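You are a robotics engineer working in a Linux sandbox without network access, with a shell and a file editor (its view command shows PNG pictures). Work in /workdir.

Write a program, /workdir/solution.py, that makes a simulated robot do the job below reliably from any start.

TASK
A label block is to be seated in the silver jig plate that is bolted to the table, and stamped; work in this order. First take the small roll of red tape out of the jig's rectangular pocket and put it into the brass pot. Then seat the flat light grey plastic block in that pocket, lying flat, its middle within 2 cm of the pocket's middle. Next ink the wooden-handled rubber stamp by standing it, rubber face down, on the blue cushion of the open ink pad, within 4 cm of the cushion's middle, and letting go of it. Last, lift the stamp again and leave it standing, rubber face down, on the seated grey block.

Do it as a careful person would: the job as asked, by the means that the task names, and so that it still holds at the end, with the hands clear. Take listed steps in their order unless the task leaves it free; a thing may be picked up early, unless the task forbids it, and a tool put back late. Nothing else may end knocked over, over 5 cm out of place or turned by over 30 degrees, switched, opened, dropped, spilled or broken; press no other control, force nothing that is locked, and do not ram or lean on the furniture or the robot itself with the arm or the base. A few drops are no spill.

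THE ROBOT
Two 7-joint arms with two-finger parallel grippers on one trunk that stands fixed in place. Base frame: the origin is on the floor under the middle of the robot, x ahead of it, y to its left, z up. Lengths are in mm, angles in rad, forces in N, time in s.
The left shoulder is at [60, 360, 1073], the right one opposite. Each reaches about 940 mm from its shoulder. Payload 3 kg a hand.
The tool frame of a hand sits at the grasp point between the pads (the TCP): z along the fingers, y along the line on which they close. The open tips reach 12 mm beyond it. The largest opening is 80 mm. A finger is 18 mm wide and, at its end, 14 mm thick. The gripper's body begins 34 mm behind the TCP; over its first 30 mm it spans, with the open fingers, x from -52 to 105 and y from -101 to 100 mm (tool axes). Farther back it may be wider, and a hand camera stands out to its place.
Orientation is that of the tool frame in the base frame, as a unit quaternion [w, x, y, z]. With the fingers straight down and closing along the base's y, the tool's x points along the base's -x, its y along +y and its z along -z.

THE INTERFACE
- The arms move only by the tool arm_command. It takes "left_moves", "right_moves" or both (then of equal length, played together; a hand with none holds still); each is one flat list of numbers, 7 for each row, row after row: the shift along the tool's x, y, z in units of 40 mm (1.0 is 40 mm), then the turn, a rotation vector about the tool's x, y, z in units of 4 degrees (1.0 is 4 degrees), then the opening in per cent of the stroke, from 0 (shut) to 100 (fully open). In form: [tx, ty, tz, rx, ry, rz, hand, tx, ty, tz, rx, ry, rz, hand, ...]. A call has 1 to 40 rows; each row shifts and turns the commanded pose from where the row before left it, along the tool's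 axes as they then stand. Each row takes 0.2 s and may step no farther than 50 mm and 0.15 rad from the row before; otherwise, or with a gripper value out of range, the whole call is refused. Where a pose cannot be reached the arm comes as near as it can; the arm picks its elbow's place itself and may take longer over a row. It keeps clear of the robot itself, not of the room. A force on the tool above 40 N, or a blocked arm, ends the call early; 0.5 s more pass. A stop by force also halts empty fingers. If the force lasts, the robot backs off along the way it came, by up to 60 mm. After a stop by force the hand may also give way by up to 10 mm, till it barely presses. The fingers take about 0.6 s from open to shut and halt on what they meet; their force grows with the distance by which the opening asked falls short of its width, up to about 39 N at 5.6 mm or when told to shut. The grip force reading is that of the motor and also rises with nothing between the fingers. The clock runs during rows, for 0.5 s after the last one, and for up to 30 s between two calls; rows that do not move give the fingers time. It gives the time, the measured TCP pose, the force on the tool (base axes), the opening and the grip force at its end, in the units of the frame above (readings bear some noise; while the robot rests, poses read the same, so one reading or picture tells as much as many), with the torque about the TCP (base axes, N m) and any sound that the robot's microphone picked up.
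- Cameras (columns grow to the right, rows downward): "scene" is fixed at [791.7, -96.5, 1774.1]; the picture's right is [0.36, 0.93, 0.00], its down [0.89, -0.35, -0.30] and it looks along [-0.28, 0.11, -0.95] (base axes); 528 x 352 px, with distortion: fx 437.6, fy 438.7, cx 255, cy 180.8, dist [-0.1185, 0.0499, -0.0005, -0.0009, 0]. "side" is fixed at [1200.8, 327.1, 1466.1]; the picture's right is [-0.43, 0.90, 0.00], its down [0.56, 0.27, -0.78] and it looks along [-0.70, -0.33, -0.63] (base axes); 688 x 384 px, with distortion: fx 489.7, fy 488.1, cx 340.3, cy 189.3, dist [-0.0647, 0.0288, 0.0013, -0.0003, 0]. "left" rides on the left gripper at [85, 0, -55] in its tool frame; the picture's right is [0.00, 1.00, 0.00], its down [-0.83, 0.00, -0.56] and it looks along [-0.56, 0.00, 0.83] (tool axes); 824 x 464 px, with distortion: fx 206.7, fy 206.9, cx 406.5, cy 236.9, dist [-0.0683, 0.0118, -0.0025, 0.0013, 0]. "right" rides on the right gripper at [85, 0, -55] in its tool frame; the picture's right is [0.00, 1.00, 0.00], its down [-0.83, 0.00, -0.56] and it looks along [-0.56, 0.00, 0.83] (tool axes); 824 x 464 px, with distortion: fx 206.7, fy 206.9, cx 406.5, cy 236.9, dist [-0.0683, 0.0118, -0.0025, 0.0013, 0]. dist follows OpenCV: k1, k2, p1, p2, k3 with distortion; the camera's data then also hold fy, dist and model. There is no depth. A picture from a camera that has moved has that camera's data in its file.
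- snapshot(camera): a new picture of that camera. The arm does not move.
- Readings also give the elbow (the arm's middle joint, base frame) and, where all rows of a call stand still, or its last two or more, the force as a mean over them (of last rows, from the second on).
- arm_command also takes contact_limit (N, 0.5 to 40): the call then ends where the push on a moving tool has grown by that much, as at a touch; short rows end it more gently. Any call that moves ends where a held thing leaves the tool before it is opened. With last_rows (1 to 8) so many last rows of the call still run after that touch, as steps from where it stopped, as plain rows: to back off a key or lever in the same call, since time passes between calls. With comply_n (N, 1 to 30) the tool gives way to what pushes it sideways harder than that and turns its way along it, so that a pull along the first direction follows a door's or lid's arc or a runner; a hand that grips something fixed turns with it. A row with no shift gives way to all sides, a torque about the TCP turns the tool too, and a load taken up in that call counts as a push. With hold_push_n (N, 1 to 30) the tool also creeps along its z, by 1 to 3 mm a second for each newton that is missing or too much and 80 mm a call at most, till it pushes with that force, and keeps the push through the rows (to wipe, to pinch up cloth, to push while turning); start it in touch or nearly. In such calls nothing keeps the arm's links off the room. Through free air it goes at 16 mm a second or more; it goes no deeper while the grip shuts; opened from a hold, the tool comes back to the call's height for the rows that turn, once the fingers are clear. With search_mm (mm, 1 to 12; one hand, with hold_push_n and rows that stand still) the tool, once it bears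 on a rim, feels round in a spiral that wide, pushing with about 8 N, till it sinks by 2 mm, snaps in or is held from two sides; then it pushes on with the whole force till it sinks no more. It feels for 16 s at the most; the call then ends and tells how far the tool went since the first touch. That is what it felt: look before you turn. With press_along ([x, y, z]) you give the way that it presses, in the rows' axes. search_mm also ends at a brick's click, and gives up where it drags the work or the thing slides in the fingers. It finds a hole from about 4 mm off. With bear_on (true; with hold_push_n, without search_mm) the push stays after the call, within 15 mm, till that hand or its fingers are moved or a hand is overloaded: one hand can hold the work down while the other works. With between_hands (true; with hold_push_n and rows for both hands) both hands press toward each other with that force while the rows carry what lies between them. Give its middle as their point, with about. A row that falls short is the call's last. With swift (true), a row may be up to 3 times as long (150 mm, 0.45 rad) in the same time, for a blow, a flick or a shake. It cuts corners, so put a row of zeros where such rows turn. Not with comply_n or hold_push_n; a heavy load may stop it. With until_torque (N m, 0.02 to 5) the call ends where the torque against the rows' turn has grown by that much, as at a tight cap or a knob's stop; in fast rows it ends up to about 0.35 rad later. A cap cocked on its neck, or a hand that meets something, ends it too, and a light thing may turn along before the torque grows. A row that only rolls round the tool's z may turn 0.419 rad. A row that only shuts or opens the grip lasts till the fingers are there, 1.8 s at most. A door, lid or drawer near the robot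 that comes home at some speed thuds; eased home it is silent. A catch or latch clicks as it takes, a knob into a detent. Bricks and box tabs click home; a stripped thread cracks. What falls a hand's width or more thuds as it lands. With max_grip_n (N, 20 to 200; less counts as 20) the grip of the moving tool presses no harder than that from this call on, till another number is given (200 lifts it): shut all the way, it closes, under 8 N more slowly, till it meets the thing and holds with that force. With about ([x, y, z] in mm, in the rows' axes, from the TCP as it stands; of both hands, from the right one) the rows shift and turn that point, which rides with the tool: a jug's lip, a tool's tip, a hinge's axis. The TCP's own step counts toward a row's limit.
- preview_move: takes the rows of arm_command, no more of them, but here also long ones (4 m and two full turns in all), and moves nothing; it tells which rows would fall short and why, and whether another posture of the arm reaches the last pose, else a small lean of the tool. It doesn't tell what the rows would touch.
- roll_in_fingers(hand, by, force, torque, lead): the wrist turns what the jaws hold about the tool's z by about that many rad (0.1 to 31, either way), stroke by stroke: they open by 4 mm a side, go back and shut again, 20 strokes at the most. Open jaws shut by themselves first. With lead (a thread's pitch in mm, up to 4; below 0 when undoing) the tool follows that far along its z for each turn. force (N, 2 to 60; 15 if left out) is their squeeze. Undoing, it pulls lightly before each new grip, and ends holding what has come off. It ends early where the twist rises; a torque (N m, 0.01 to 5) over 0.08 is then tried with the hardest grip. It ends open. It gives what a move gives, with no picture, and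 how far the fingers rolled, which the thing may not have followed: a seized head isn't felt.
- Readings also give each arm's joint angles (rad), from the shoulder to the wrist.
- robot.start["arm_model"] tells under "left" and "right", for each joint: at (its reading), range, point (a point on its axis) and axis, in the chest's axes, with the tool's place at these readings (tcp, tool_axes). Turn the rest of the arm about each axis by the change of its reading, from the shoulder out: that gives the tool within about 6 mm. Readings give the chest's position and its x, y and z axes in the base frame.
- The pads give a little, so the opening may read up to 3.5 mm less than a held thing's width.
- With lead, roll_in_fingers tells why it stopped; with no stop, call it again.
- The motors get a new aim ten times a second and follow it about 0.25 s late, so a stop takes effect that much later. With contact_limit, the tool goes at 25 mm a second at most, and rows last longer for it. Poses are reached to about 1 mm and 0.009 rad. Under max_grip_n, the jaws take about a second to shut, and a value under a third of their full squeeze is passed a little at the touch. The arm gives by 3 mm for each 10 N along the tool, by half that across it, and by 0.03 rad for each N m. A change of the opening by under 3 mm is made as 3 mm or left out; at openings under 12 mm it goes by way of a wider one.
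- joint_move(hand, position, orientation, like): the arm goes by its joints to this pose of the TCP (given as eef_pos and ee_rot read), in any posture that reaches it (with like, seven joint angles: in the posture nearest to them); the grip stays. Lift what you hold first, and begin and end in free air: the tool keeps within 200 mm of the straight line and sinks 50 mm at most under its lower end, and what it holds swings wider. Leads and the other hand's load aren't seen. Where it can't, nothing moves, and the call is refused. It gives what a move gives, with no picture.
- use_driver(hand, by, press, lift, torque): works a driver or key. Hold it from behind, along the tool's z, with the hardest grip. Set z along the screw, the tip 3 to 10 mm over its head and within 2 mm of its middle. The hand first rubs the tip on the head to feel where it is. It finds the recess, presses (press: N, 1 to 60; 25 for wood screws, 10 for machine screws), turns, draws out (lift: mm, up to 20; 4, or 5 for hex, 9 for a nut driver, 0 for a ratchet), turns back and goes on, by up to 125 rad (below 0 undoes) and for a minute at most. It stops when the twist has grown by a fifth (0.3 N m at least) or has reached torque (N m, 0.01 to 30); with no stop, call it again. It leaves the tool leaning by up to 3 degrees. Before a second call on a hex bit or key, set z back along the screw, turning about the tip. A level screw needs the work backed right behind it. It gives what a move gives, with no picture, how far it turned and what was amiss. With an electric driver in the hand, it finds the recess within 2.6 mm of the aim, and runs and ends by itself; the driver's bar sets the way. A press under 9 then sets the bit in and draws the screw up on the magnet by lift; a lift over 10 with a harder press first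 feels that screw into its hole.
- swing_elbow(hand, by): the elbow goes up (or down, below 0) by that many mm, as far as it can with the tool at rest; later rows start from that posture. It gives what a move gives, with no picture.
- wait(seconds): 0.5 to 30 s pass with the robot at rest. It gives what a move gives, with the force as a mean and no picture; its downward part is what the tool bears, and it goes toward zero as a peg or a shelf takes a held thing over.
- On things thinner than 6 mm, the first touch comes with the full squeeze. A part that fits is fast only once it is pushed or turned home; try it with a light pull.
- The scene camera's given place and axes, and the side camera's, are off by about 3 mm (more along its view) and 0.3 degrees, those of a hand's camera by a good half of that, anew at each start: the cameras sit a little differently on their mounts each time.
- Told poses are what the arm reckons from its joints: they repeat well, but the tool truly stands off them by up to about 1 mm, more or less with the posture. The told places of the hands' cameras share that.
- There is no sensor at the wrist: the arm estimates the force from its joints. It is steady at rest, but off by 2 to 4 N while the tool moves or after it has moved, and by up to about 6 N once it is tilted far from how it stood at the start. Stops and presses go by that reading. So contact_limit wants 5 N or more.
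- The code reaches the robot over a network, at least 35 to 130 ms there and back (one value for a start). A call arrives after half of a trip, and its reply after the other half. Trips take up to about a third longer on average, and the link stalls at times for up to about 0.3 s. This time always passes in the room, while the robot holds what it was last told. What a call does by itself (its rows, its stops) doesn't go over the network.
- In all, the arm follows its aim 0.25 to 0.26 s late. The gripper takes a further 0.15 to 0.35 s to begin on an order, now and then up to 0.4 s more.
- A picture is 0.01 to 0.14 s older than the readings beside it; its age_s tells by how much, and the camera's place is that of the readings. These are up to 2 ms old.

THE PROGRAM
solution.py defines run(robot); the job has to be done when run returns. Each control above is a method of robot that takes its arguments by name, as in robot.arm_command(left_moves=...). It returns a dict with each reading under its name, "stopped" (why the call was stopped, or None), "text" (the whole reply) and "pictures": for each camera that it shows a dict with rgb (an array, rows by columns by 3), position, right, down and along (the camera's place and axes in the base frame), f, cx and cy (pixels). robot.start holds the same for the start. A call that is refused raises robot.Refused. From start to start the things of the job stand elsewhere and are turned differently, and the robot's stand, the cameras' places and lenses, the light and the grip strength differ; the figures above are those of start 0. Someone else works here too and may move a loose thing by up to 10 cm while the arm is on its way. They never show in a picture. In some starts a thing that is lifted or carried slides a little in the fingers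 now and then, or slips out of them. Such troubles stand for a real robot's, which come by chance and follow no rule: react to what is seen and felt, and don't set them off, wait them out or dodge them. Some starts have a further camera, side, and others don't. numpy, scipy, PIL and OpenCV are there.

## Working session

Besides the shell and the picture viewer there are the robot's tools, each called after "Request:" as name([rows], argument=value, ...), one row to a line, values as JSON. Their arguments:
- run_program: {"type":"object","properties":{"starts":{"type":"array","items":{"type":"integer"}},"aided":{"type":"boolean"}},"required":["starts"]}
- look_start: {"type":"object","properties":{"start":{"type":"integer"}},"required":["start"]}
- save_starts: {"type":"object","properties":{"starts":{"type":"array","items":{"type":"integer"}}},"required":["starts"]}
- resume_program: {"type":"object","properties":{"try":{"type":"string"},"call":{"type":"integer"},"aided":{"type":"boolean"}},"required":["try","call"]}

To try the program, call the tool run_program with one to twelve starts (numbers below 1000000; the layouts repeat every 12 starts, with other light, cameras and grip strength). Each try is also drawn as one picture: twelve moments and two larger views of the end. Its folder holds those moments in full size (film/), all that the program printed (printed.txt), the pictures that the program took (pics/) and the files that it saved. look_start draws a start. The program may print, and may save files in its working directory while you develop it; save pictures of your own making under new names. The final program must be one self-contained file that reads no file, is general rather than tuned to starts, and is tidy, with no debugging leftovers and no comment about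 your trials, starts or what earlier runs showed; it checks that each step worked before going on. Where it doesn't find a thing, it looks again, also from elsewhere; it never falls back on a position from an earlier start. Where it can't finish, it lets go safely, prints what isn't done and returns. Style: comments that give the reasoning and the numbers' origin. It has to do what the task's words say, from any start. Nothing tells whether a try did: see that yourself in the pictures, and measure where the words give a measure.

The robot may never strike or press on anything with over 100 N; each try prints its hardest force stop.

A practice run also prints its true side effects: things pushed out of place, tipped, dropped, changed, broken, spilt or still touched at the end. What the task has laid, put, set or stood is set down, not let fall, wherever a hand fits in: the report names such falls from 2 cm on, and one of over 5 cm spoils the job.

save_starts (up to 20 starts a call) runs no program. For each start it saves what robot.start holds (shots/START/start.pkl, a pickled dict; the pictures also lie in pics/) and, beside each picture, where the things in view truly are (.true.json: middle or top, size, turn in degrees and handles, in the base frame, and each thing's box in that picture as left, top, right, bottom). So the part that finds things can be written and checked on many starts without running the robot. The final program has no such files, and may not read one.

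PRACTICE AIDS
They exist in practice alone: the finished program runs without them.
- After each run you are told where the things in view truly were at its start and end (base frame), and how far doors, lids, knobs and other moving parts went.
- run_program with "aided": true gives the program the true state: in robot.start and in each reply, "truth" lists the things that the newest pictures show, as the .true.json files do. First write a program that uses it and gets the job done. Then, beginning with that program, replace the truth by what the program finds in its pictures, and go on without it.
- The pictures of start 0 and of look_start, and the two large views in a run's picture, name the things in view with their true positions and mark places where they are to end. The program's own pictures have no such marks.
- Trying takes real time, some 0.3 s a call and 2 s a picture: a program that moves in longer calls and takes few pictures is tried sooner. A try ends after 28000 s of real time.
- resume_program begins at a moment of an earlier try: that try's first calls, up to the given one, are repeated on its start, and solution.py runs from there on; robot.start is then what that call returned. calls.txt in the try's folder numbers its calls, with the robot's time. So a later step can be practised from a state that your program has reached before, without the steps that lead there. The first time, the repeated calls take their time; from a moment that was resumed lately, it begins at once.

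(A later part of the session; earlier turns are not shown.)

```bash
cd /workdir; cat src/f_job.py
```

```text
# ---------------------------------------------------------------- the job

class Job:
    def __init__(self, robot):
        self.robot, self.bench = robot, Bench()
        self.things = self.bench.things
        self.arms = [Arm(robot, 'right'), Arm(robot, 'left')]
        self.cast = colour_cast(robot.start['pictures']['scene'])
        self.busy = None  # the arm that is out over the bench
        self.charted = self.seated = self.inked = False
        self.unseen = []     # what a close look has not found where the scene camera put it
        self.touched = None  # the block as it was thought to lie at a touch that didn't move it

    # -- getting about and looking

    def travel(self, arm, poses):
        """Bring one arm to the first of these poses, in a posture that is good for the others too.

        The other arm is put out of the way first.  Along straight paths the elbow drifts,
        so an empty hand that would end up awkwardly rises and goes by its joints instead.
        """
        if self.busy is not arm:
            self.retire()
        self.busy = arm
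        path, all_round = route(arm, self.bench, poses, spare=float(not arm.held)), self.bench.all_round()
        if not arm.held and not (path and arm.drift(path, all_round) < max(abs(arm.joints[2]) + 0.1, 0.8)):
            # The poses may have shifted a little since they were planned.
            joints = arm.posture_for(poses, all_round) or arm.posture_for(poses, all_round, spare=0.4)
            if not joints:
                arm.fail(poses[0], 'no posture leads there')
            self.rise(arm)
            arm.swing(arm.aloft(poses[0]), joints)
            path = route(arm, self.bench, poses)
        if not path:
            arm.fail(poses[0], 'no way leads there')
        arm.preview(path + poses[1:2])
        # A load goes at 75 mm a second at most: what slips out keeps its speed, and would roll far or tip over.
        arm.move(*path, step=15.0 if arm.held else 45.0)

    def rise(self, arm):
        """Up to where a move by the joints is safe.  If a joint's stop is in the way, the hand
        leans less or more, or turns, as it goes; failing that, 220 mm over the bench has to do."""
        tops = [arm.aloft(pose_at(arm.pose[:3], arm.pose[3] + spin, *np.clip(lean * arm.pose[4:], -65, 65)))
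                for spin, lean in itertools.product((0, 45, -45), (1.0, 0.5, 0.0, 1.5, 2.5))]
        path = next(filter(None, (route(arm, self.bench, [top]) for top in tops)), None)
        arm.send(arm.rows(path or paths(arm, self.bench, tops[0])[0], 45.0, 7.0))
        if arm.pose[2] < TABLE + 220:
            raise Setback(f'the {arm.side} arm cannot rise')

    def retire(self):
        """The busy arm goes off to its own side, above the cabinet and out of the scene camera's way."""
        if self.busy:
            arm, inward = self.busy, self.bench.inward
            place = arm.shoulder + 400 * heading(inward + 42 * arm.sign)
            self.travel(arm, [arm.wound(pose_at((place[0], place[1], 1150.0), inward + 20 * arm.sign))])
            self.busy = None

    def scene(self):
        picture = self.robot.snapshot(camera='scene')['pictures']['scene']
        return View(picture, self.cast, [part for arm in self.arms for part in arm.body()])

    def begin(self):
        """Get the arms out of the picture, then chart the bench."""
        self.bench.find_top(self.scene())
        for self.busy in self.arms:
            self.busy.set_gap(STROKE)
            self.busy.calibrate()
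            self.retire()
        views = [self.scene()] + [arm.view() for arm in self.arms]
        self.bench.find_top(views[0], views[1:])
        missing, shoulders = self.bench.update(views[0], NAMES), [arm.shoulder for arm in self.arms]
        self.bench.chart_fixtures(views, shoulders)
        if missing:  # till it is found, a thing passes for a fixture
            self.survey()
            self.bench.chart_fixtures(views, shoulders)
        self.charted = True

    def survey(self):
        """Find the things anew; what the scene camera misses, the hands look for."""
        self.retire()
        bench = self.bench
        # The jig is bolted down, so one close look at it is enough; on it the block can't be told from afar.
        settled = {'jig': self.jig_is_sure(), 'block': self.block_on_jig()}
        wanted = [name for name in NAMES if not settled.get(name)]
        missing = bench.update(self.scene(), wanted, ['block'], within=np.inf)
        missing, self.unseen = [name for name in wanted if name in missing + self.unseen], []
        self.seated &= self.block_on_jig()
        left = heading(bench.inward + 90)
        middle = bench.edge - left * (bench.edge @ left) + 130 * heading(bench.inward)
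        places = [self.things[name].at for name in (*missing, 'pot', 'jig') if name in self.things]
        # From 280 mm up a hand's camera shows all of the pot to 85 mm on its narrowest side.
        for place in places + [middle + 170 * index * left for index in (0, 1, 2, 3, -1, -2, -3)]:
            if missing and on_map(bench.top, place):
                with contextlib.suppress(Setback):
                    arm = self.view_from_above((*place[:2], TABLE), 280.0)
                    missing = bench.update(arm.view(), missing, within=np.inf)
        if missing:
            raise Setback(f'the {" and the ".join(missing)} cannot be found')

    def jig_is_sure(self):
        return 'jig' in self.things and self.things['jig'].doubt <= 8

    def block_on_jig(self):
        jig, block = self.things.get('jig'), self.things.get('block')
        return bool(jig and block and jig.covers(block.at, JIG))

    def look(self, arm, *wanted):
        """Refresh what the hand's camera shows.  What is wanted and not there may have been moved or may
        blend with what is behind it, so it is looked for from higher up, and then by the scene camera."""
        view = arm.view()
        others = ['pad', 'pot', 'stamp'] + ['tape'] * (not self.bench.tape_in_pot())
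        if arm.held:
            others = [name for name in others if name != arm.held.name]
            arm.check_hold(view)
        missing = self.bench.update(view, wanted, others)
        if missing and arm.slack(shifted(arm.pose, 70 * UP)) > 5:
            arm.move(shifted(arm.pose, 70 * UP))
            view = arm.view()
            missing = self.bench.update(view, missing)
        if missing:
            missing = self.bench.update(self.scene(), missing)
        if missing:
            self.unseen = missing
            arm.shunned.append(arm.pose)
            raise Setback(f'the {" and the ".join(missing)} is not where it was')
        return view

    def choose(self, options, gap, but=(), arms=None, lift=0.0, then=lambda pose, note: []):
        """The cheapest option that an arm gets down to from `lift` above it, and on from,
        as a plan: (arm, poses, note), the poses being above it, at it, and what follows."""
        obstacles, all_round, options = self.bench.obstacles(but), self.bench.all_round(), list(options)
        found = [(cost, arm, pose, note) for arm in arms or self.arms
                 for cost, pose, note in ranked(arm, arm.pose, options, gap, obstacles, spread=40.0)]
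        for _, arm, pose, note in sorted(found, key=cost_of)[:30]:
            poses = [shifted(pose, lift * UP), pose, *then(pose, note)]
            if route(arm, self.bench, poses) if arm.held else arm.posture_for(poses, all_round):
                return arm, poses, note
        raise Setback('no pose of a hand is free and in reach')

    def view_from_above(self, point, height=190.0):
        """Bring a camera over a point; gives its arm."""
        arm, poses, _ = self.choose(views_from_above(point + height * UP), STROKE)
        self.travel(arm, poses)
        return arm

    def hover_over(self, plan, *needed):
        """Go above the planned pose and look; plan anew till the plan holds at close range.

        Between two equally good plans the pictures' noise decides, so a plan
        that was made from close by stands for as long as nothing has moved.
        """
        arm, poses, note = plan()
        for attempt in range(4):
            self.travel(arm, poses)
            before, held = dict(self.things), arm.held
            self.look(arm, *needed)
            steady = (attempt > 0 and arm.held is held
                      and all(apart(thing.at, self.things[name].at) < 4 for name, thing in before.items()))
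            new_arm, new_poses, new_note = plan()
            change = new_poses[0] - poses[0]
            alike = (new_arm is arm and np.linalg.norm(change[:3]) < 20 and np.abs(change[3:]).max() < 10
                     and route(arm, self.bench, new_poses))
            if alike or not steady:
                arm, poses, note = new_arm, new_poses, new_note
            if alike or steady:
                arm.move(poses[0])
                return arm, poses[1], note
        raise Setback('things do not stay where they are')

    # -- the tape and the stamp: picking up and setting down

    def beneath(self, point):
        """The flat things in or on which a point is."""
        return [key for key, size in (('jig', JIG), ('pad', CUSHION), ('block', BLOCK))
                if self.things[key].covers(point, size)]

    def plan_transfer(self, name, grips, places, target):
        """The best (arm, poses, hold) for a grip after which there is also a place, or None."""
        thing = self.things[name]
        here = self.bench.obstacles(but=[name, *self.beneath(thing.parts()[-1].mean(axis=0))])  # the ring or the knob
        there = self.bench.obstacles(but=[name, *target])
        plans, best, grips = [], np.inf, list(grips(thing))
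        for arm in self.arms:
            for cost, pose, held in ranked(arm, arm.pose, grips, opening_for(grips[0][2]), here, spread=np.inf):
                if cost > best + 10:
                    break
                for extra, end, _ in ranked(arm, pose, places(held), opening_for(held), there)[:4]:
                    best = min(best, cost + extra)
                    plans.append((cost + extra, arm, pose, held, end))
        all_round = self.bench.all_round()
        for _, arm, pose, held, end in sorted(plans, key=cost_of)[:80]:
            above = shifted(pose, HOVER * UP)
            poses = [above, pose, above, shifted(end, HOVER * UP), end]
            if arm.posture_for(poses, all_round):
                return arm, poses, held
        return None

    def spots_toward(self, name, start, goal):
        """(cost, place) of bare places on the way to a goal, from which one arm can go on to it."""
        spots = [(cost + 0.05 * (apart(spot, start) + apart(spot, goal))
                  + min(stretch(arm, spot, 850) + stretch(arm, goal, REACH[name]) for arm in self.arms), spot)
                 for cost, spot in self.bench.free_spots(name)
                 if min(apart(arm.shoulder, spot) for arm in self.arms) < 850]
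        return sorted(spots, key=cost_of)[:40]

    def rests_for(self, thing, grips, spots, goal):
        """(cost, pose) of the thing lying as it does on one of the spots, where
        a hand can give it one of the grips, best a hand that also reaches the goal."""
        obstacles = self.bench.obstacles(but=[thing.name])
        for (cost, spot), yaw in itertools.product(spots, range(0, 360, 30)):
            axes = turn('z', yaw) @ thing.axes
            body = np.vstack(SHAPES[thing.name]) @ axes.T
            low, high = body.min(axis=0), body.max(axis=0)
            rest = Thing(thing.name, spot - (*(low + high)[:2] / 2, low[2]), axes)
            options = list(grips(rest))
            costs = [option[0] + stretch(arm, goal, REACH[thing.name]) for arm in self.arms
                     for option in ranked(arm, arm.pose, options, opening_for(options[0][2]), obstacles, 0.0)]
            if costs and (apart(rest.at, thing.at) > 40 or yaw and not thing.upright):
                yield cost + min(costs), rest

    def stands_for_tape(self, spots):
        tape = self.things['tape']
        standing = Thing('tape', tape.at, turn('x', 90)) if tape.upright else tape
        return list(self.rests_for(standing, grips_on_standing_tape, spots, self.things['pot'].at))

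    def ways_for(self, name, goal, places):
        """(grips, places, what is at those places) for the tape or the stamp, the most direct first.

        Where it can't go to its goal in one grip (the tape lies flat, or no arm reaches both ends) it is
        stood on a bare place on the way.  Where it has fallen badly it is first laid somewhere better.
        """
        thing, at = self.things[name], self.things[goal].at
        spots = self.spots_toward(name, thing.at, at)
        if name == 'stamp':
            grips = grips_on_standing_stamp if thing.upright else grips_on_lying_stamp
            for grips in (grips, grips_askew_on_stamp) if thing.upright else (grips,):
                yield grips, places, self.beneath(at)
                yield grips, lambda held: places_on_bench(held, spots), []
        else:
            grips = grips_on_flat_tape if thing.upright else grips_on_standing_tape
            if not thing.upright:
                yield grips, places, [goal]
            stands = self.stands_for_tape(spots)
            yield grips, lambda held: places_on_edge(held, stands), []
        if name == 'tape' or not thing.upright:
            rests = list(self.rests_for(thing, grips, spots[::2], at))
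            yield grips_anyhow, lambda held: places_like(held, rests), []

    def transfer(self, name, goal, places):
        """Take the tape or the stamp a step toward its goal."""
        def plan():
            for grips, way, target in self.ways_for(name, goal, places):
                found = self.plan_transfer(name, grips, way, target)
                if found:
                    return found[0], found[1], (found[2], way, target)
            raise NoGrip(f'no hand can take the {name} on')

        try:
            arm, pose, (held, way, target) = self.hover_over(plan, name)
        except NoGrip:
            # It is dragged only once tight grips have been tried too.  A standing
            # stamp would tip over, and what lies on the pad would take the pad along.
            thing = self.things[name]
            on_pad = (footprint(thing.parts()) & footprint(self.things['pad'].parts())).any()
            if self.bench.margin > TIGHT or name == 'stamp' and thing.upright or on_pad:
                raise
            arm = self.draw_out(name)
        else:
            self.pick(arm, pose, held)
            self.set_down(arm, way, target)
        self.look(arm, name)

    def plan_draw(self, name):
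        """A press on a thing, and the best free shift of 60 mm: away from what is tall, and toward an arm."""
        thing = self.things[name]
        but = [name, *self.beneath(thing.at)]
        obstacles, points = self.bench.obstacles(but), np.vstack(thing.parts())
        middle, shares = points.mean(axis=0), np.linspace(0, 1, 5)
< truncated lines 280-381 >
...[obstacles.clearance(face @ turn('z', start.yaw + share * wrap(end.yaw - start.yaw)).T
                                        + (start.at + share * (end.at - start.at)) * (1, 1, 0))
                    for share in np.linspace(0, 1, 9)]

        for legs in ([block, goal], [block, corner, goal]):
            rooms = [value for start, end in zip(legs, legs[1:]) for value in room(start, end)]
            if rooms[-1] > 0 and min(rooms) >= min(rooms[0], 10) - CELL - 0.5:  # no tighter than it lies now
                return max(12 - rooms[-1], 0) + 10 * len(legs), legs[1]
        return None

    def ways_to_take(self, stations, ways):
        """Of the stations (cost, the block overhanging, its next pose on the way there) and the ways to lay
        it, the pairs that one arm can join, the best first: (next pose, hand, poses to lay it, rest)."""
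        bench, options = self.bench, []
        obstacles, all_round = bench.obstacles(but=['block']), bench.all_round()
        for (price, goal, leg), (cost, hand, laying, rest) in itertools.product(stations, ways):
            taking = Scoop(hand.arm, hand.side, bench.inward, 25).taking(goal.at)
            slack = min(hand.arm.slack(pose) for pose in taking)
            if slack > 15 and obstacles.clearance(placed(hand_points(40), taking[4])) > obstacles.margin:
                failures = sum(apart(taking[0], pose) < 40 for pose in hand.arm.shunned)
                total = price + cost + 0.2 * max(80 - slack, 0) + 60 * failures
                options.append((total, taking, leg, hand, laying, rest))
        return ((leg, hand, laying, rest) for _, taking, leg, hand, laying, rest in sorted(options, key=cost_of)[:60]
                if hand.arm.posture_for(taking + laying, all_round))

    def station(self):
        """Choose where on the front edge the block is to overhang; gives the best of `ways_to_take`."""
        bench, block = self.bench, self.things['block']
        obstacles, inward = bench.obstacles(but=['block']), heading(bench.inward)
        axes = turn('z', block.yaw + wrap(bench.inward + 90 - block.yaw, 180))
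        foot = block.at + inward * (BLOCK[1] / 2 - Scoop.OVERHANG - bench.from_edge(block.at))
        edge = [Thing('block', (*(foot + offset * axes[:, 0])[:2], TABLE), axes) for offset in range(-600, 610, 10)]
        edge = [goal for goal in edge if on_map(bench.inside, goal.at + 100 * inward) > 65]  # not over either end
        legs = [(goal, self.slides_to(goal, obstacles)) for goal in edge]
        stations = [(leg[0] + 0.1 * apart(goal.at, foot), goal, leg[1]) for goal, leg in legs if leg]
        for ways in self.ways_for_block(edge):
            for way in self.ways_to_take(stations, ways):
                return way
        raise Setback('the block has no free way to the edge')

    def plan_press(self, goal, spot, angles=range(0, 360, 30)):
        """Both fingertips on the block about a spot, so that they can go on with it to a goal."""
        block, obstacles = self.things['block'], self.bench.obstacles(but=['block', 'jig'])
        options = []
        for cost, pose, gap in presses_on(block, spot, angles):
            change = hand_for(in_hand(block, pose), goal.at, goal.axes) - pose
            change[3] = wrap(change[3])
            if min(obstacles.clearance(placed(hand_points(gap), pose + share * change))
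                   for share in np.linspace(0, 1, 6)) > obstacles.margin:
                options.append((cost, pose, (gap, change)))
        return self.choose(options, 40, ['block', 'jig'], lift=HOVER, then=lambda pose, note: [pose + note[1]])

    def probe(self, *aim):
        """Bring the fingertips down to where the block's top is thought to be, and 5 mm lower.
        Gives the arm, its pose for the block at the goal, and whether it has touched."""
        needed = [] if self.block_on_jig() else ['block']
        arm, pose, (gap, change) = self.hover_over(lambda: self.plan_press(*aim), *needed)
        arm.set_gap(gap)
        arm.move(shifted(pose, 25 * UP))
        return arm, pose + change, arm.feel(shifted(pose, (min(change[2], 0) - 5) * UP))

    def press(self, *aim):
        arm, end, touched = self.probe(*aim)
        if not touched:
            del self.things['block']
            raise Setback('the fingers did not meet the block')
        return arm, end

    def rub(self, arm, *poses):
        """From a touch, go through the poses on the level and lift off.  Aiming 2.5 mm lower makes the
        arm press with about 7 N; the pads hold the block better than the bench or the jig does, so it
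        goes along.  A stop by force only cuts this short, since the block is checked afterwards."""
        level = [pose_at((*pose[:2], arm.pose[2] - 2.5), *pose[3:]) for pose in (arm.pose, *poses)]
        stopped = arm.send(arm.rows(level, 5.0, 3.0))
        if stopped and 'blocked' in stopped:
            arm.fail(poses[-1], stopped)
        arm.move(shifted(arm.pose, 30 * UP), step=15.0)

    def slide(self, goal):
        """Draw the block toward a goal, pressing on the half that stays on the bench."""
        block, spot = self.things['block'], (0.0, 8 * np.sign(goal.axes[:, 1] @ heading(self.bench.inward)))
        for _ in range(2):
            try:
                self.plan_press(goal, spot)
                break
            except Setback:  # no one hand gets all the way, so half of it will do
                goal = Thing('block', (block.at + goal.at) / 2, turn('z', wrap(block.yaw - goal.yaw) / 2) @ goal.axes)
        arm, end = self.press(goal, spot)
        # Till the fingers were on it someone may have moved it, and from there it could go over the edge.
        # So it has to be seen in its place under the hand, or to have been there at the touch before too.
        block = self.things['block']
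        if self.bench.block_in_place(arm.view()) or self.touched and apart(self.touched.at, block.at) < 6:
            self.rub(arm, end)
            self.things['block'], self.touched = Thing('block', goal.at, goal.axes, doubt=15.0), None
        else:
            arm.move(shifted(arm.pose, 30 * UP), step=15.0)
            self.touched = block

    def bring_block_to_edge(self):
        """The block is as wide as the hand opens and too flat to take from above,
        so it is drawn over the bench's edge to be taken by its faces."""
        bench = self.bench
        for _ in range(8):
            block = self.things['block']
            above = block.at + max(30 - bench.from_edge(block.at), 0) * heading(bench.inward)
            view = self.look(self.view_from_above(above), 'block')
            block = self.things['block']
            if apart(block.at, above) > 40:  # it has been moved, and is seen aslant
                continue
            if not bench.fit_edge(view, block.at, 200.0, 25.0) and bench.from_edge(block.at) < 60:
                raise Setback('the edge of the bench is not in sight')
            goal, *way = self.station()
            if (abs(bench.from_edge(block.at) + Scoop.OVERHANG - BLOCK[1] / 2) < 3
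                    and apart(goal.at, block.at) < 12 and abs(wrap(goal.yaw - block.yaw)) < 3):
                return way
            self.slide(goal)
        raise Setback('the block does not follow the fingers')

    def scoop(self, arm, side, laying):
        """Take the overhanging block by its faces.  The fingers slope by 25 degrees, which keeps
        the wrist above the bench; the lower one tips the block up to that slope before they shut."""
        block = self.things['block']
        hand = Scoop(arm, side, self.bench.inward + wrap(block.yaw + 90 - self.bench.inward, 180), 25)
        above, beside, before, under, grip, away = taking = hand.taking(block.at)
        arm.set_gap(40.0)
        self.travel(arm, taking + laying)
        arm.preview([beside, before, under, grip, away])
        arm.move(beside, before, step=20.0)
        taken = not arm.feel(under, 8.0) and not arm.feel(grip, 10.0)
        if taken:
            arm.set_gap(0.0)
            taken = abs(arm.gap - BLOCK[2]) < 4
        if not taken:
            arm.set_gap(40.0)
            if arm.pose[2] > under[2] + 8:  # let the block down first
                arm.move(under, step=8.0)
            arm.move(before, beside, above, step=8.0)
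            raise Setback('the fingers did not get hold of the block')
        arm.held = Thing('block', (0, BLOCK[2] / 2, TIP - Scoop.BITE + BLOCK[1] / 2), turn('x', 90))
        arm.move(away, step=10.0)

    def lay(self, arm, poses):
        _, down, *arc, out, away = poses
        self.travel(arm, poses)
        arm.feel(shifted(down, -5 * UP))
        arm.held = None
        arm.set_gap(48.0)
        for pose in arc:
            arm.feel(pose)
        arm.move(shifted(arm.pose, (out - arc[-1])[:3]), step=4.0)
        arm.move(away, step=20.0)

    def fetch_block(self):
        if not self.jig_is_sure():
            self.look(self.view_from_above(self.things['jig'].at), 'jig')
        hand, laying, rest = self.bring_block_to_edge()
        self.scoop(hand.arm, hand.side, laying)
        try:
            self.lay(hand.arm, laying)
        finally:
            if not hand.arm.held:  # laid or slipped: it counts as there till it is seen or felt not to be
                self.things['block'] = rest

    def pocket(self, block):
        """The block's pose when seated."""
        jig = self.things['jig']
        return Thing('block', jig.at + POCKET[2] * UP, turn('z', block.yaw + wrap(jig.yaw - block.yaw, 180)), 15.0)

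    def settle_block(self):
        """Feel whether the block has sunk into the pocket; if not, see where it lies and slide it there.

        The fingertips stand near opposite corners of the pocket.  While an edge of the block is
        on the rim, one of them is 3 to 5 mm higher; a touch tells the height to 1 mm.
        """
        corners = (0.0, 0.0), (60, 120, 240, 300)
        for _ in range(3):
            goal = self.things['block'] = self.pocket(self.things['block'])
            arm, end, _ = self.probe(goal, *corners)
            self.seated = abs(arm.pose[2] - end[2]) < 1.8
            arm.move(shifted(arm.pose, 30 * UP), step=15.0)
            if self.seated:
                return
            self.things['block'] = self.bench.find_on_jig(self.view_from_above(goal.at).view())
            goal = self.pocket(self.things['block'])
            arm, end = self.press(goal, *corners)
            # To the pocket and round about it, by the picture's error; once it has sunk, the fingers pass over it.
            self.rub(arm, *[end + [*goal.axes @ (x, y, 0), twist, 0, 0] for x, y, twist in (
                (0, 0, 0), (0, 3, 0), (3, 3, 1.5), (3, -3, -1.5), (-3, -3, 1.5), (-3, 3, -1.5), (0, 0, 0))])
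        raise Setback('the block does not sink into the pocket')

    # -- the whole

    def stands_on(self, base, size):
        """Whether the stamp stands there with its rubber, 32 mm wide, inside the edges."""
        stamp, base = self.things.get('stamp'), self.things.get(base)
        return bool(stamp and base and stamp.upright and base.covers(stamp.at, size, -14))

    def still_to_do(self):
        steps = (('putting the tape into the pot', self.bench.tape_in_pot()),
                 ('seating the block in the jig', self.seated),
                 ('inking the stamp', self.inked),
                 ('standing the stamp on the block', self.seated and self.stands_on('block', BLOCK)))
        return [name for name, done in steps if not done]

    def step(self):
        """Do the next thing that is still to do."""
        things = self.things
        if not self.bench.tape_in_pot():
            self.transfer('tape', 'pot', lambda held: places_in_pot(held, things['pot']))
        elif not self.block_on_jig():
            self.fetch_block()
        elif not self.seated:
            self.settle_block()
        elif not self.inked:
            self.transfer('stamp', 'pad', lambda held: places_on_face(held, things['pad'], CUSHION))
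            self.inked = self.stands_on('pad', CUSHION)
        else:
            self.transfer('stamp', 'block', lambda held: places_on_face(held, things['block'], BLOCK))

    def put_away(self, arm):
        """Set down what a hand still holds: the block where it came from, the others on a bare place."""
        name = arm.held.name
        if name == 'block':
            hand = Scoop(arm, 1 if arm.pose[5] < 0 else -1, self.bench.inward, 45)
            self.lay(arm, hand.laying(self.things['block'].at + Scoop.OVERHANG * hand.forward))
        elif name == 'tape':
            stands = self.stands_for_tape(self.spots_toward(name, arm.pose, arm.pose))
            self.set_down(arm, lambda held: places_on_edge(held, stands), [])
        else:
            spots = self.spots_toward(name, arm.pose, arm.pose)
            self.set_down(arm, lambda held: places_on_bench(held, spots), [])

    def back_off(self):
        """After a setback: set down what is still held, lift the hand clear and open it."""
        arm = self.busy
        if not arm:
            return
        for _ in range(2):
            if arm.held:
                with contextlib.suppress(Setback):
                    self.put_away(arm)
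        arm.held = None
        arm.set_gap(arm.opening)
        # What no plan was left for, or has slid and hangs in the fingers anyhow: straight down till it rests.
        if arm.opening == 0 and arm.gap > 4:
            arm.send(arm.rows([pose_at((*arm.pose[:2], TABLE), *arm.pose[3:])], 4.0, 2.0), contact_limit=6.0)
            arm.set_gap(min(arm.gap + 15, STROKE))
        along = axes_of(arm.pose)[:, 2]
        out = shifted(arm.pose, -25 * along * (along[2] > -0.8))  # fingers that lie low may be under something
        arm.send(arm.rows([out, shifted(out, 60 * UP)], 15.0, 7.0))
        arm.set_gap(STROKE)


def run(robot):
    job, unsure, stuck = Job(robot), True, 0
    for _ in range(60):  # the job has about seven steps; the rest is for setbacks
        try:
            if unsure:
                job.back_off()
                if not job.charted:
                    job.begin()
                job.survey()
                if not job.still_to_do():
                    break
            job.step()
            stuck = 0
            unsure = not job.still_to_do()  # the end is checked on a fresh look, with the hands away
        except Exception as setback:  # whatever went wrong, the hand must not be left where it is
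            print(f'A setback: {setback}.')
            unsure, stuck = True, 0 if isinstance(setback, Slip) else stuck + 1
            if stuck == 10:
                break
        job.bench.margin = MARGIN if stuck < 2 else TIGHT
    if job.still_to_do():
        with contextlib.suppress(Setback):
            job.back_off()
    with contextlib.suppress(Setback):
        job.retire()
    left = job.still_to_do()
    print(f'Not done: {"; ".join(left)}.' if left else 'All done.')
```

```bash
cd /workdir; sed -n 278,384p src/f_job.py
```

```text
        obstacles, points = self.bench.obstacles(but), np.vstack(thing.parts())
        middle, shares = points.mean(axis=0), np.linspace(0, 1, 5)

        def free(body, shift, margin):  # no tighter on the way than at its start
            rooms = [obstacles.clearance(body + share * shift) for share in shares]
            return min(rooms) >= min(rooms[0], margin) - CELL and rooms[-1] > 0

        shifts = [(min(stretch(arm, middle + shift, 850) for arm in self.arms)
                   - 0.2 * obstacles.clearance((middle + shift + 40 * UP)[None]), shift)
                  for shift in (60 * heading(angle) for angle in YAWS)
                  if free(points, shift, 10) and on_map(self.bench.inside, middle + shift) > 60]
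        for _, shift in sorted(shifts, key=cost_of):
            options = [(cost, pose, shift) for cost, pose in presses_on_top(thing)
                       if free(placed(hand_points(0), pose), shift, 20)]
            with contextlib.suppress(Setback):
                return self.choose(options, 0, but, lift=HOVER, then=lambda pose, shift: [shifted(pose, shift)])
        raise Setback(f'no hand gets to the {name}')

    def draw_out(self, name):
        """A grip needs room for the gripper's width, a press does not; gives the arm that has done it."""
        arm, pose, shift = self.hover_over(lambda: self.plan_draw(name), name)
        arm.set_gap(0.0)
        if not arm.feel(pose_at((*pose[:2], TABLE + 20), *pose[3:])):
            arm.fail(pose, f'it did not meet the {name}')
        self.rub(arm, shifted(pose, shift))
        self.things[name] = Thing(name, self.things[name].at + shift, self.things[name].axes, doubt=30.0)
        arm.move(shifted(arm.pose, 40 * UP))
        arm.set_gap(STROKE)
        return arm

    def pick(self, arm, pose, held):
        arm.set_gap(opening_for(held))
        if arm.feel(pose, 10.0):
            arm.fail(pose, f'it met something on its way down to the {held.name}')
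        arm.set_gap(0.0)
        if abs(arm.gap - grip_width(held)) > 6:
            arm.set_gap(opening_for(held))
            raise Setback(f'the fingers did not close on the {held.name}')
        arm.held = held
        arm.move(shifted(arm.pose, 20 * UP), step=10.0)

    def set_down(self, arm, places, target):
        name = arm.held.name
        # Over the pot the tape has to clear the rim; elsewhere it is kept close to where it goes.
        height = POT_HEIGHT + 12 if 'pot' in target else 25.0
        needed = [key for key in target if key in ('pot', 'pad')]

        def plan():
            return self.choose(places(arm.held), opening_for(arm.held), [name, *target], [arm], height)

        for _ in range(3):
            _, pose, _ = self.hover_over(plan, *needed)
            arm.feel(shifted(pose, -12 * UP))
            if arm.pose[2] < pose[2] + 16:  # it may have slid out of the fingers by as much
                break
            arm.shunned.append(pose)
            arm.move(shifted(pose, height * UP), step=15.0)
        else:
            raise Setback(f'the {name} catches on something on its way down')
        held, arm.held = arm.held, None
        self.things[name] = in_room(held, arm.pose)
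        self.things[name].doubt = 8.0
        arm.set_gap(arm.gap + 7 if 'pot' in target else opening_for(held))
        arm.move(shifted(arm.pose, max(height, HOVER) * UP), step=15.0)

    # -- the block

    def ways_to_lay(self, rest, forwards):
        """(cost, hand, poses, rest) for laying the block to rest there, the fingers pointing one of these ways.

        A slope of 45 degrees lets it down most gently; the wrist's stop or the bench may ask for more.
        """
        obstacles = self.bench.obstacles(but=['block'], with_top=True)
        for arm, side, forward, slope in itertools.product(self.arms, (1, -1), forwards, (45, 54, 62)):
            hand = Scoop(arm, side, forward, slope)
            # The pocket is 4 mm wider than the block: its far edge goes down 3.5 mm from the wall.
            poses = hand.laying(rest.at - 1.5 * hand.forward)
            if (arm.slack(poses[0]) > 0 and min(obstacles.clearance(placed(HAND, pose)) for pose in poses) > 5
                    and arm.posture_for(poses, obstacles)):
                yield (abs(forward - forwards[0]) / 6 + slope - 45 + 10 * (side != arm.sign)
                       + max(40 - arm.slack(poses[0]), 0)), hand, poses, rest

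    def ways_for_block(self, edge):
        """Lists of ways to lay the block, the best first.  It goes into the pocket, from before the jig or from
        behind it; failing that, to a bare place by the edge, 30 mm in, from which it can be taken anew."""
        block, inward = self.things['block'], self.bench.inward
        forward = inward + wrap(self.things['jig'].yaw + 90 - inward, 180)
        ways = list(self.ways_to_lay(self.pocket(block), (forward, forward + 180)))
        yield ways
        obstacles = self.bench.obstacles(but=['block'])
        for goal in edge[::4]:
            rest = Thing('block', goal.at + (Scoop.OVERHANG + 30) * heading(inward), goal.axes, 15.0)
            if (obstacles.clearance(np.vstack(goal.parts() + rest.parts())) > 20
                    and next(self.ways_to_take([(0.0, goal, goal)], ways), None)):
                yield list(self.ways_to_lay(rest, [inward]))

    def slides_to(self, goal, obstacles):
        """The first leg of a free way for the block: straight, or else along the edge first.  Or None."""
        block, left = self.things['block'], heading(self.bench.inward + 90)
        corner = Thing('block', block.at + left * ((goal.at - block.at) @ left), goal.axes)
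        face = SHAPES['block'][0] * (1, 1, 0)

        def room(start, end):
            return [obstacles.clearance(face @ turn('z', start.yaw + share * wrap(end.yaw - start.yaw)).T
                                        + (start.at + share * (end.at - start.at)) * (1, 1, 0))
                    for share in np.linspace(0, 1, 9)]
```

```bash
cd /workdir; grep -n -B14 -A10 "MISSING" runs/049_start5009/log.txt | cut -c1-220 | head -90; ls runs/049_start5009/pics | grep png | tr '\n' ' '
```

```text
40-  > lay [73] t=124 right [ 254.5 -607.6  852.6 -135.1    0.    36. ]
41-    touch [76] short by [ 0.9 -0.7  5.5]
42-  > settle_block [83] t=144
43-  > probe [83] t=144 [ 254.8 -607.9  790. ] 44.9
44-      true block [ 254. -606.  796.] yaw 45 tilt 0  [86]
45-    see[86]
46-    touch [90] short by [-0.3  0.3  5.4]
47-  > transfer [91] t=155 stamp pad
48-    see[94] | stamp e[2.8 1.1] 0.5d ±6
49-    see[97] | stamp e[-0.1  1.7] 0.9d ±6
50-  > pick [98] t=168 right [ 614.8 -520.9  840.   -90.   -55.     0. ]
51-  > set_down [102] t=176 right
52-      true stamp [ 561. -187.  856.] yaw -163 tilt 5  [106]
53-    hold stamp  err [ 1.7 -2.6  1.7] tilt 0 true 5
54:    see[106] MISSING ['pad']
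55-      true stamp [ 561. -188.  926.] yaw -163 tilt 5  [108]
56:    see[108] MISSING ['pad']
57:    see[109] MISSING ['pad']
58-A setback: the pad is not where it was.
59-  > put_away [109] t=188 right
60-  > set_down [109] t=188 right
61-      true stamp [ 699. -147.  843.] yaw 177 tilt 5  [112]
62-    hold stamp  err [ 1.1 -2.6  1.4] tilt 0 true 5
63-    see[112]
64-    touch [114] short by [ 0.8  0.5 15.2]
65-  > survey [119] t=203
66-      true stamp [ 700. -144.  819.] yaw 177 tilt 0  [122]
67-    see[122] | pad e[ 2.3 -0.1] -0.9d ±14
000_left.png 000_right.png 000_scene.png 000_side.png 001_scene.png 003_right.png 007_left.png 011_scene.png 012_right.png 013_left.png 014_scene.png 018_right.png 028_right.png 034_right.png 038_right.png 048_right.png 054_right.png 058_right.png 061_right.png 065_right.png 071_right.png 077_right.png 104_right.png 113_right.png 116_right.png 127_right.png 129_right.png 130_scene.png 133_right.png 145_scene.png 148_right.png 152_right.png 161_right.png 166_right.png 169_right.png 180_right.png 185_right.png 192_scene.png 
```

```bash
cd /workdir; cat src/c_bench.py
```

```text
# ---------------------------------------------------------------- the bench

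# In the order in which they are looked for: the later ones may rest on the earlier.
NAMES = ('pad', 'jig', 'block', 'pot', 'tape', 'stamp')
WORK_RADIUS = 1100.0  # neither arm gets farther from the robot's middle
SHIFT = 130.0         # the other worker may move a thing by 100 mm, and pictures err
CELL = 5.0            # the maps' cells
MARGIN = 9.0          # the hand's least clearance: a picture's error and the maps' coarseness
TIGHT = 1.0           # the same where nothing else works; a brush then ends the move, by touch
# The maps cover all that the arms can reach, to either side.
CORNER = np.array([-500.0, -1300.0])
GRID = np.stack(np.meshgrid(np.arange(CORNER[0], 1200, CELL), np.arange(CORNER[1], 1300, CELL),
                            [0.0], indexing='ij'), axis=-1)[:, :, 0]


def cells(points):
    """Map positions of points, as (column, row) like the pixels of a picture."""
    return ((np.asarray(points)[..., :2] - CORNER) / CELL)[..., ::-1]


def on_map(chart, points):
    index = np.round(cells(points)).astype(int)
    return chart[np.clip(index[..., 1], 0, chart.shape[0] - 1),
                 np.clip(index[..., 0], 0, chart.shape[1] - 1)]


def footprint(parts):
    return paint(GRID.shape[:2], [cells(part) for part in parts]) > 0


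def inset(mask):
    """For each cell of a mask, the distance to the nearest cell outside it."""
    return cv2.distanceTransform(mask.astype(np.uint8), cv2.DIST_L2, 5) * CELL


class Bench:
    """What is known of the bench and of the things on it."""

    def __init__(self):
        self.things = {}
        self.extent = np.ones(GRID.shape[:2], bool)  # the top, and 50 mm more before its front edge
        self.top = self.inside = self.bare = None
        self.fixtures = []              # (height, distance map) of all that isn't a known thing
        self.edge = self.inward = None  # a point of the front edge, and the way in from it
        self.margin = MARGIN

    # -- the top and its front edge

    @staticmethod
    def stretch(views):
        """The points of the largest stretch of the top's red-brown colour."""
        coloured = np.any([view.sample(view.table & view.seen, GRID + TABLE * UP) > 0.5
                           for view in views], axis=0)
        bare = opened(coloured, 2)
        count, labels, stats, _ = cv2.connectedComponentsWithStats(grown(bare, 8).astype(np.uint8))
        if count < 2:
            raise Setback('the bench is not in sight')
        return GRID[bare & (labels == 1 + np.argmax(stats[1:, cv2.CC_STAT_AREA]))]

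    def find_top(self, scene, others=()):
        """The top is the rectangle round that stretch.  Its front edge is taken from the scene
        camera, which is over the bench: from before it one also sees its front, in the same colour."""
        points = self.stretch([scene])
        nearest = points[np.argmin(np.linalg.norm(points, axis=1))]

        def straightness(angle):  # how much of the top lies along its front if that is the way in
            depth = points @ heading(angle)
            return np.sum(depth < np.percentile(depth, 0.1) + 15)

        self.inward = max(bearing(nearest) + np.arange(-45, 45, 0.5), key=straightness)
        frame = turn('z', self.inward)
        low, high = np.percentile(points @ frame, (0.05, 99.95), axis=0)
        self.edge = frame @ [low[0], (low[1] + high[1]) / 2, TABLE]
        self.fit_edge(scene, self.edge, (high[1] - low[1]) / 2, 25.0)
        frame = turn('z', self.inward)
        low, high = np.percentile(self.stretch([scene, *others]) @ frame, (0.05, 99.95), axis=0)
        low[0] = self.edge @ frame[:, 0] - 50
        self.extent = footprint([(box(*(high - low)[:2], 0, 0) + (low + high) / 2) @ frame.T])
        self.trim_top()

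    def trim_top(self):
        """Cut the map at the front edge as last seen: the scene camera alone may put it 10 mm off."""
        self.top = self.extent & (self.from_edge(GRID) > -CELL / 2)
        self.inside = inset(self.top)

    def fit_edge(self, view, near, span, slack):
        """Fit the front edge to where the top's colour ends; says whether it was seen."""
        inward, left = heading(self.inward), heading(self.inward + 90)
        foot = self.edge + left * ((near - self.edge) @ left)
        along, across = np.arange(-span, span, 4.0), np.arange(-slack, slack, 0.5)
        grid = foot + along[:, None, None] * left + across[None, :, None] * inward
        colour = view.sample(view.table, grid)
        # The best place for a step from 0 to 1 in each line across the edge.
        step = np.argmin(np.cumsum(colour - 0.5, axis=1), axis=1)
        good = ((view.sample(view.seen, grid).min(axis=1) > 0.5)
                & (colour[:, :8].mean(axis=1) < 0.2) & (colour[:, -8:].mean(axis=1) > 0.8))
        if good.sum() < 20:
            return False
        points = np.column_stack([along, across[step]])[good].astype(np.float32)
        dx, dy, x, y = cv2.fitLine(points, cv2.DIST_WELSCH, 1.5, 0.001, 0.001).ravel()
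        self.edge = foot + x * left + y * inward
        self.inward -= np.degrees(np.arctan(dy / dx))
        self.trim_top()
        return True

    def from_edge(self, points):
        return (points - self.edge) @ heading(self.inward)

    # -- the things

    def tape_in_pot(self):
        tape, pot = self.things.get('tape'), self.things.get('pot')
        return bool(tape and pot and apart(tape.at, pot.at) < POT_RADIUS)

    def support(self, name, point):
        """The height of what a thing at that place would rest on."""
        height = TABLE
        jig, pad, block, pot = (self.things.get(key) for key in ('jig', 'pad', 'block', 'pot'))
        if jig and jig.covers(point, JIG):
            height += POCKET[2] if jig.covers(point, POCKET) else JIG[2]
        if pad and pad.covers(point, CUSHION):
            height = TABLE + CUSHION[2]
        if pad and pad.covers(point - CASE[1] * pad.axes[:, 1], LID):
            height = TABLE + LID[2]
        if block and name != 'block' and block.covers(point, BLOCK):
            height = block.at[2] + BLOCK[2]
        if pot and name == 'tape' and apart(pot.at, point) < POT_RADIUS:
            height = TABLE + POT_FLOOR
        return height

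    def rested(self, name, at, axes):
        """A thing let down on what is under its middle.  The fallen stamp
        rests on its base and its knob, and slopes where those are on different levels."""
        thing, body = Thing(name, at, axes), np.vstack(SHAPES[name]) @ axes.T
        floor = TABLE if name in ('pot', 'pad') else self.support(name, at + (body.min(axis=0) + body.max(axis=0)) / 2)
        if name == 'stamp' and not thing.upright:
            floor = np.mean([self.support(name, at + axes @ (x, 0, 8.5)) for x in (-25, 25)])
            slope = (self.support(name, at + KNOB * axes[:, 2]) - floor) / KNOB
            thing.axes = Rotation.from_rotvec(slope * np.cross(axes[:, 2], UP)).as_matrix() @ axes
        thing.at[2] = floor - body[:, 2].min()
        return thing

    def settle(self, patch, guess):
        """Shift a guess till its outline is centred on the patch, resting on what is under it."""
        view, thing = patch.view, guess
        for _ in range(3):  # the place tells the support, and the support the place
            thing = self.rested(guess.name, thing.at, guess.axes)
            outline, heights = view.outline(thing.faces()) & patch.open, np.vstack(thing.parts())[:, 2]
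            level = (heights.min() + heights.max()) / 2
            seen, meant = view.at_height(patch.middle, level), view.at_height(centroid(outline), level)
            if outline.any() and seen is not None and meant is not None:
                thing.at += seen - meant
        return thing

    def guesses(self, patch, posture, yaws):
        """Poses of a thing in one posture whose outlines sit on the patch and are about its size."""
        name, face = patch.name, np.vstack(FACES[patch.name]) @ posture.T
        middle = (face.min(axis=0) + face.max(axis=0)) / 2
        point = patch.view.at_height(patch.middle, TABLE + middle[2] - min(face[:, 2].min(), 0.0))
        if point is None or np.hypot(*point[:2]) > WORK_RADIUS or not on_map(grown(self.top, 6), point):
            return []
        guesses = [Thing(name, point - turn('z', yaw) @ middle, turn('z', yaw) @ posture) for yaw in yaws]
        sizes = [(patch.view.outline(guess.faces()) & patch.open).sum() for guess in guesses]
        if not 0.4 * min(sizes) < patch.mask.sum() < 2.5 * max(sizes):
            return []
        return [self.settle(patch, guess) for guess in guesses]

    def plausible(self, thing, within):
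        """On the bench, not too far from where it was, and not the pot's side, which mirrors wood and red."""
        middle = np.vstack(thing.faces()).mean(axis=0)
        known, pot = self.things.get(thing.name), self.things.get('pot')
        return (on_map(self.top, middle) and (not known or apart(thing.at, known.at) < within)
                and (thing.name != 'stamp' or not pot or apart(middle, pot.at) > POT_RADIUS))

    def find_coloured(self, view, name, least, within):
        """The tape, pot, stamp or pad, if a pose of it overlaps a patch by at least that share."""
        level, half_turn, full_turn = np.eye(3), range(0, 180, 20), range(0, 360, 20)
        postures = {'pot': [(level, [0], 0.0)], 'pad': [(level, half_turn, 0.0)],
                    'tape': [(level, [0], 0.0), (turn('x', 90), half_turn, 0.0)],
                    # Fallen, it lies on a long side or, more rarely, leans on an end and the knob.
                    'stamp': [(level, half_turn, 0.0), (turn('x', 91), full_turn, 0.0),
                              (turn('y', 109), full_turn, 0.05)]}[name]
        known = self.things.get(name)
        best, best_overlap = None, least
        # The tape in the pot hides much of the brass, so the two make one patch.
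        for mask in patches(view, name, *['tape'] * (name == 'pot' and self.tape_in_pot())):
            patch = Patch(view, name, mask)
            if name == 'tape' and self.in_pot(patch):
                return Thing(name, self.things['pot'].at + (POT_FLOOR + TAPE_RADIUS) * UP, turn('x', 90))
            for posture, yaws, handicap in postures:
                guesses = best_overlap < 0.88 and self.guesses(patch, posture, yaws)
                if not guesses:
                    continue
                thing, overlap = patch.explain(guesses, (6.0, 6.0, 10.0) if len(yaws) > 1 else (6.0, 6.0))
                # From afar two postures can look alike: a change of posture has to be plain.
                overlap -= handicap + 0.08 * (thing.upright != (known.upright if known else True))
                if overlap > best_overlap and patch.in_sight(thing) > least - 0.1 and self.plausible(thing, within):
                    best, best_overlap = thing, overlap
        if best and name == 'pad':
            best = max(best, Thing(name, best.at, turn('z', 180) @ best.axes), key=lambda pad: self.lid_fits(view, pad))
        return best

    def lid_fits(self, view, pad):
        """The pad's lid is on the side where the bench is hidden, and stays there once that is known."""
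        if 'pad' in self.things:
            return -abs(wrap(pad.yaw - self.things['pad'].yaw))
        lid = np.array([(x, y, 5) for x in range(-45, 50, 10) for y in range(45, 105, 10)]) @ pad.axes.T + pad.at
        return np.mean(view.sample(~view.table & ~view.colour['pot'], lid[None]) * on_map(self.top, lid))

    def in_pot(self, patch):
        """Whether the patch shows within the pot's mouth, and fills some of it."""
        pot = self.things.get('pot')
        if not pot or patch.view.depth(pot.at) < 50:
            return False
        mouth = patch.view.outline([lathe((POT_RADIUS + 3, POT_HEIGHT)) + pot.at])
        return (patch.mask & mouth).sum() > max(0.9 * patch.mask.sum(), 0.04 * mouth.sum())

    def find_plate(self, view, name):
        """The jig or the block: a pale grey rectangle of its size with the bench around it."""
        length, width, height = JIG if name == 'jig' else BLOCK
        level = GRID + (TABLE + height) * UP
        seen = (view.sample(view.seen, level) > 0.5) & self.top
        table = (view.sample(view.table, level) > 0.5) & seen
        if table.sum() < 200:
            return None
        # Against the bench nearby the plates are twice as bright or more; glare and the pad's lid less.
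        light = view.sample(view.light, level)
        total, count = [cv2.blur(values * table, (51, 51)) for values in (light, np.ones_like(light))]
        bright = light * count > 1.5 * total
        pale, table = bright & (view.sample(view.grey, level) > 0.5), table & ~bright
        others = [part for key, thing in self.things.items()
                  if key != name and key in ('jig', 'pad') for part in thing.parts()]
        seen &= ~footprint(others) & ~grown(view.sample(view.colour['tape'], level) > 0.5, 1)
        charts = [(np.where(pale, 1.0, -1.0 * table) * seen).astype(np.float32),
                  (table & seen).astype(np.float32), seen.astype(np.float32)]
        best, best_score = None, 0.0
        for yaw in range(0, 180, 6):
            face, rim = [paint((53, 53), [cells(box(length + more, width + more, 0, 0) @ turn('z', yaw).T
                                                + np.append(CORNER + 26 * CELL, 0))]).astype(np.float32)
                         for more in (-5, 25)]
            rim -= face
            filled, framed, face_seen, rim_seen = [cv2.filter2D(charts[index], -1, kernel / kernel.sum())
                                                   for index, kernel in ((0, face), (1, rim), (2, face), (2, rim))]
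            # A third of it may be hidden or overhang; what shows has to be right.
            right = (face_seen > 0.55) & (filled > 0.85 * face_seen) & (framed > 0.42 * rim_seen)
            score = (filled + 0.7 * framed) * right
            cell = np.unravel_index(np.argmax(score), score.shape)
            if score[cell] > best_score:
                best, best_score = Thing(name, GRID[cell] + TABLE * UP, turn('z', yaw)), score[cell]
        return best and fit_plate(view, best)

    def block_in_place(self, view):
        """Whether the block hides the bench where it is thought to lie, but for a rim of 4 mm."""
        block = self.things['block']
        face = lattice(*[np.linspace(-0.5, 0.5, 15) * (side - 8) for side in BLOCK[:2]], [BLOCK[2]])
        face = face[None] @ block.axes.T + block.at
        return view.sample(view.table & view.seen, face).sum() < 0.05 * view.sample(view.seen, face).sum()

    def find_on_jig(self, view):
        """The block on the jig, grey on grey, seen from straight above: the rectangle of its size
        with the most edges along its sides and the fewest within.  The empty pocket looks much
        the same, so only a touch tells that the block is there."""
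        jig, best, best_score = self.things['jig'], None, -np.inf
        span = np.arange(-150.0, 151.0)                 # a millimetre apart
        height = BLOCK[2] + (POCKET[2] + JIG[2]) / 2    # midway between seated and not
        square = np.stack(np.meshgrid(span, span, [height], indexing='ij'), axis=-1)[:, :, 0]
        sides = [np.full((int(across) + 1, int(along) - 8), -3 / across / along, np.float32)
                 for across, along in (BLOCK[:2], BLOCK[1::-1])]
        for kernel in sides:
            kernel[:5] = kernel[-5:] = 0
            kernel[[0, -1]] = 0.5 / kernel.shape[1]
        over_jig = np.abs(span) < 70
        for yaw in jig.yaw + np.arange(0, 180, 1.5):
            grid = square @ turn('z', yaw).T + jig.at
            shade = cv2.GaussianBlur(view.sample(np.log(view.light + 4), grid), (0, 0), 0.8)
            # A faint edge counts nearly as much as a stark one, such as the jig's own outline.
            along, across = [np.tanh(np.abs(slope) / 0.015) for slope in np.gradient(shade)]
            score = cv2.filter2D(along, -1, sides[0]) + cv2.filter2D(across, -1, sides[1].T)
            score[~np.outer(over_jig, over_jig)] = -np.inf
            cell = np.unravel_index(np.argmax(score), score.shape)
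            if score[cell] > best_score:
                best, best_score = Thing('block', (*grid[cell][:2], TABLE + JIG[2]), turn('z', yaw), 5.0), score[cell]
        return best

    def update(self, view, wanted, others=(), within=SHIFT):
        """Take in what a picture shows near where things were; gives those of the wanted that it doesn't.

        The others are seen in passing, often aslant or half hidden, so they
        count only where the picture is good and they have plainly moved.
        """
        missing = []
        for name in (name for name in NAMES if name in wanted or name in others):
            least, reach = (0.65, within) if name in wanted else (0.8, SHIFT)
            if name in ('jig', 'block'):
                thing = self.find_plate(view, name)
            else:
                thing = self.find_coloured(view, name, least, reach)
            if not thing or not self.plausible(thing, reach):
                missing += [name] * (name in wanted)
                continue
            thing.doubt = 2 + 4 * view.grain(thing.at)
            known = self.things.get(name)
            moved = not known or apart(thing.at, known.at) > thing.doubt + known.doubt
            if name in wanted:  # a coarse sight that agrees with a fine one doesn't replace it
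                take = moved or thing.upright != known.upright or thing.doubt < max(known.doubt, 10)
            else:
                take = known and moved and thing.upright == known.upright and thing.doubt < 15
            if take:
                if name == 'pot' and self.tape_in_pot():  # what is in it has gone along
                    self.things['tape'].at[:2] = thing.at[:2]
                self.things[name] = thing
        return missing

    # -- what is in the way

    def chart_fixtures(self, views, shoulders):
        """Heights of what else stands on the bench.

        A place is free from that height up at which a camera sees the bench
        or a known thing through it.  Stretches under 45 mm wide that hide the
        bench (ports, scratches, the cord) are flat.
        """
        known = [part for thing in self.things.values() for part in thing.parts()]
        clear = [(view, (view.table | grown(view.outline(known), 3)) & view.seen) for view in views]
        self.fixtures, standing = [], self.inside > 20
        for height in (45.0, 70.0, 95.0, 120.0):
            free = np.any([view.sample(mask, GRID + (TABLE + height) * UP) > 0.5 for view, mask in clear], axis=0)
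            standing = opened(standing & ~opened(free, 2), 4)
            self.fixtures.append((TABLE + min(height + 25, TALLEST), inset(~standing)))
        # Beside the bench nothing was measured, and a cabinet stands there: keep above 1080.
        beside = (self.from_edge(GRID) > -110) & (inset(~self.top) > 140)
        self.fixtures.append((1080.0, inset(~beside)))
        # The robot itself: each arm's column, and the beam that they stand on.
        self.fixtures += [(1140.0, inset(~footprint([lathe((80, 0)) + shoulder]))) for shoulder in shoulders]
        self.fixtures.append((745.0, inset(~footprint([box(420, 1100, 0, 0)]))))
        self.bare = self.top & closed(views[0].sample(views[0].table & views[0].seen, GRID + TABLE * UP) > 0.5, 1)
        self.bare |= footprint(known) & self.top

    def obstacles(self, but=(), with_top=False):
        """The fixtures and all things but those named."""
        layers = self.fixtures + [(TABLE, inset(~self.top))] * with_top
        for name, thing in self.things.items():
            if name not in but:
                layers += [(part[:, 2].max(), inset(~footprint([part]))) for part in thing.parts()]
        return Obstacles(layers, self.margin)

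    def all_round(self):
        """What the forearm has to keep off.  It never comes as low as the tape."""
        return self.obstacles(but=['tape'], with_top=True)

    def free_spots(self, name):
        """(cost, place) of bare places, 25 mm apart, to set a thing down on.  It needs 39 mm around it, and
        is better off with more, since the map errs.  On a crowded bench the block's top will do for the tape."""
        others = [part for key, thing in self.things.items() if key != name for part in thing.parts()]
        room = np.minimum(inset(self.bare & ~footprint(others)), self.inside - 20)[::5, ::5]
        spots = [(3 * max(55 - more, 0), place + TABLE * UP)
                 for more, place in zip(room[room > 39], GRID[::5, ::5][room > 39])]
        return spots + [(40.0, self.things['block'].at + BLOCK[2] * UP)] * (name == 'tape')


class Obstacles:
    """Upright prisms, each given by its height and a map of the distance to it."""

    def __init__(self, layers, margin):
        self.margin = margin
        self.heights = np.array([height for height, _ in layers])
        self.maps = np.stack([chart for _, chart in layers], axis=-1)

    def clearance(self, points):
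        above = np.maximum(points[:, 2:] - self.heights, 0)
        return float(np.hypot(on_map(self.maps, points), above).min())

    def lift(self, points, margin, sag):
        """By how much the points must rise to pass over all that is within the margin.  What is tall
        is easily pushed over, so they have to clear that even if each of them sinks by its sag."""
        needed = self.heights + margin + np.outer(sag, self.heights > TABLE + 30) - points[:, 2:]
        return np.max(needed, where=on_map(self.maps, points) < margin, initial=-np.inf)
```

```bash
cd /workdir; cat runs/049_start5009/calls.txt | sed -n 100,135p | cut -c1-160; python3 - <<'E'
from PIL import Image
ims=[Image.open(f'runs/049_start5009/pics/{n}.png').convert('RGB') for n in ('127_right','129_right','130_scene')]
W=824
m=Image.new('RGB',(W*2,464*2))
m.paste(ims[0],(0,0)); m.paste(ims[1],(W,0)); m.paste(ims[2].resize((696,464)),(0,464))
m.save('/tmp/m.png')
E
```

```text
100 173.7 s arm_command
101 175.6 s arm_command
102 176.5 s arm_command
103 176.8 s preview_move
104 185.3 s arm_command
105 187.1 s arm_command
106 187.1 s snapshot
107 188.3 s arm_command
108 188.4 s snapshot
109 188.5 s snapshot
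110 188.8 s preview_move
111 192.9 s arm_command
112 193.0 s snapshot
113 194.1 s arm_command
114 196.5 s arm_command
115 197.6 s arm_command
116 199.0 s arm_command
117 199.7 s arm_command
118 201.4 s arm_command
119 202.6 s arm_command
120 202.7 s preview_move
121 211.0 s arm_command
122 211.1 s snapshot
123 212.6 s preview_move
124 219.9 s arm_command
125 220.0 s snapshot
126 220.4 s preview_move
127 222.6 s arm_command
128 222.6 s snapshot
129 224.2 s arm_command
130 225.4 s arm_command
131 229.9 s arm_command
132 231.6 s arm_command
133 232.5 s arm_command
134 232.7 s preview_move
135 236.8 s arm_command
```

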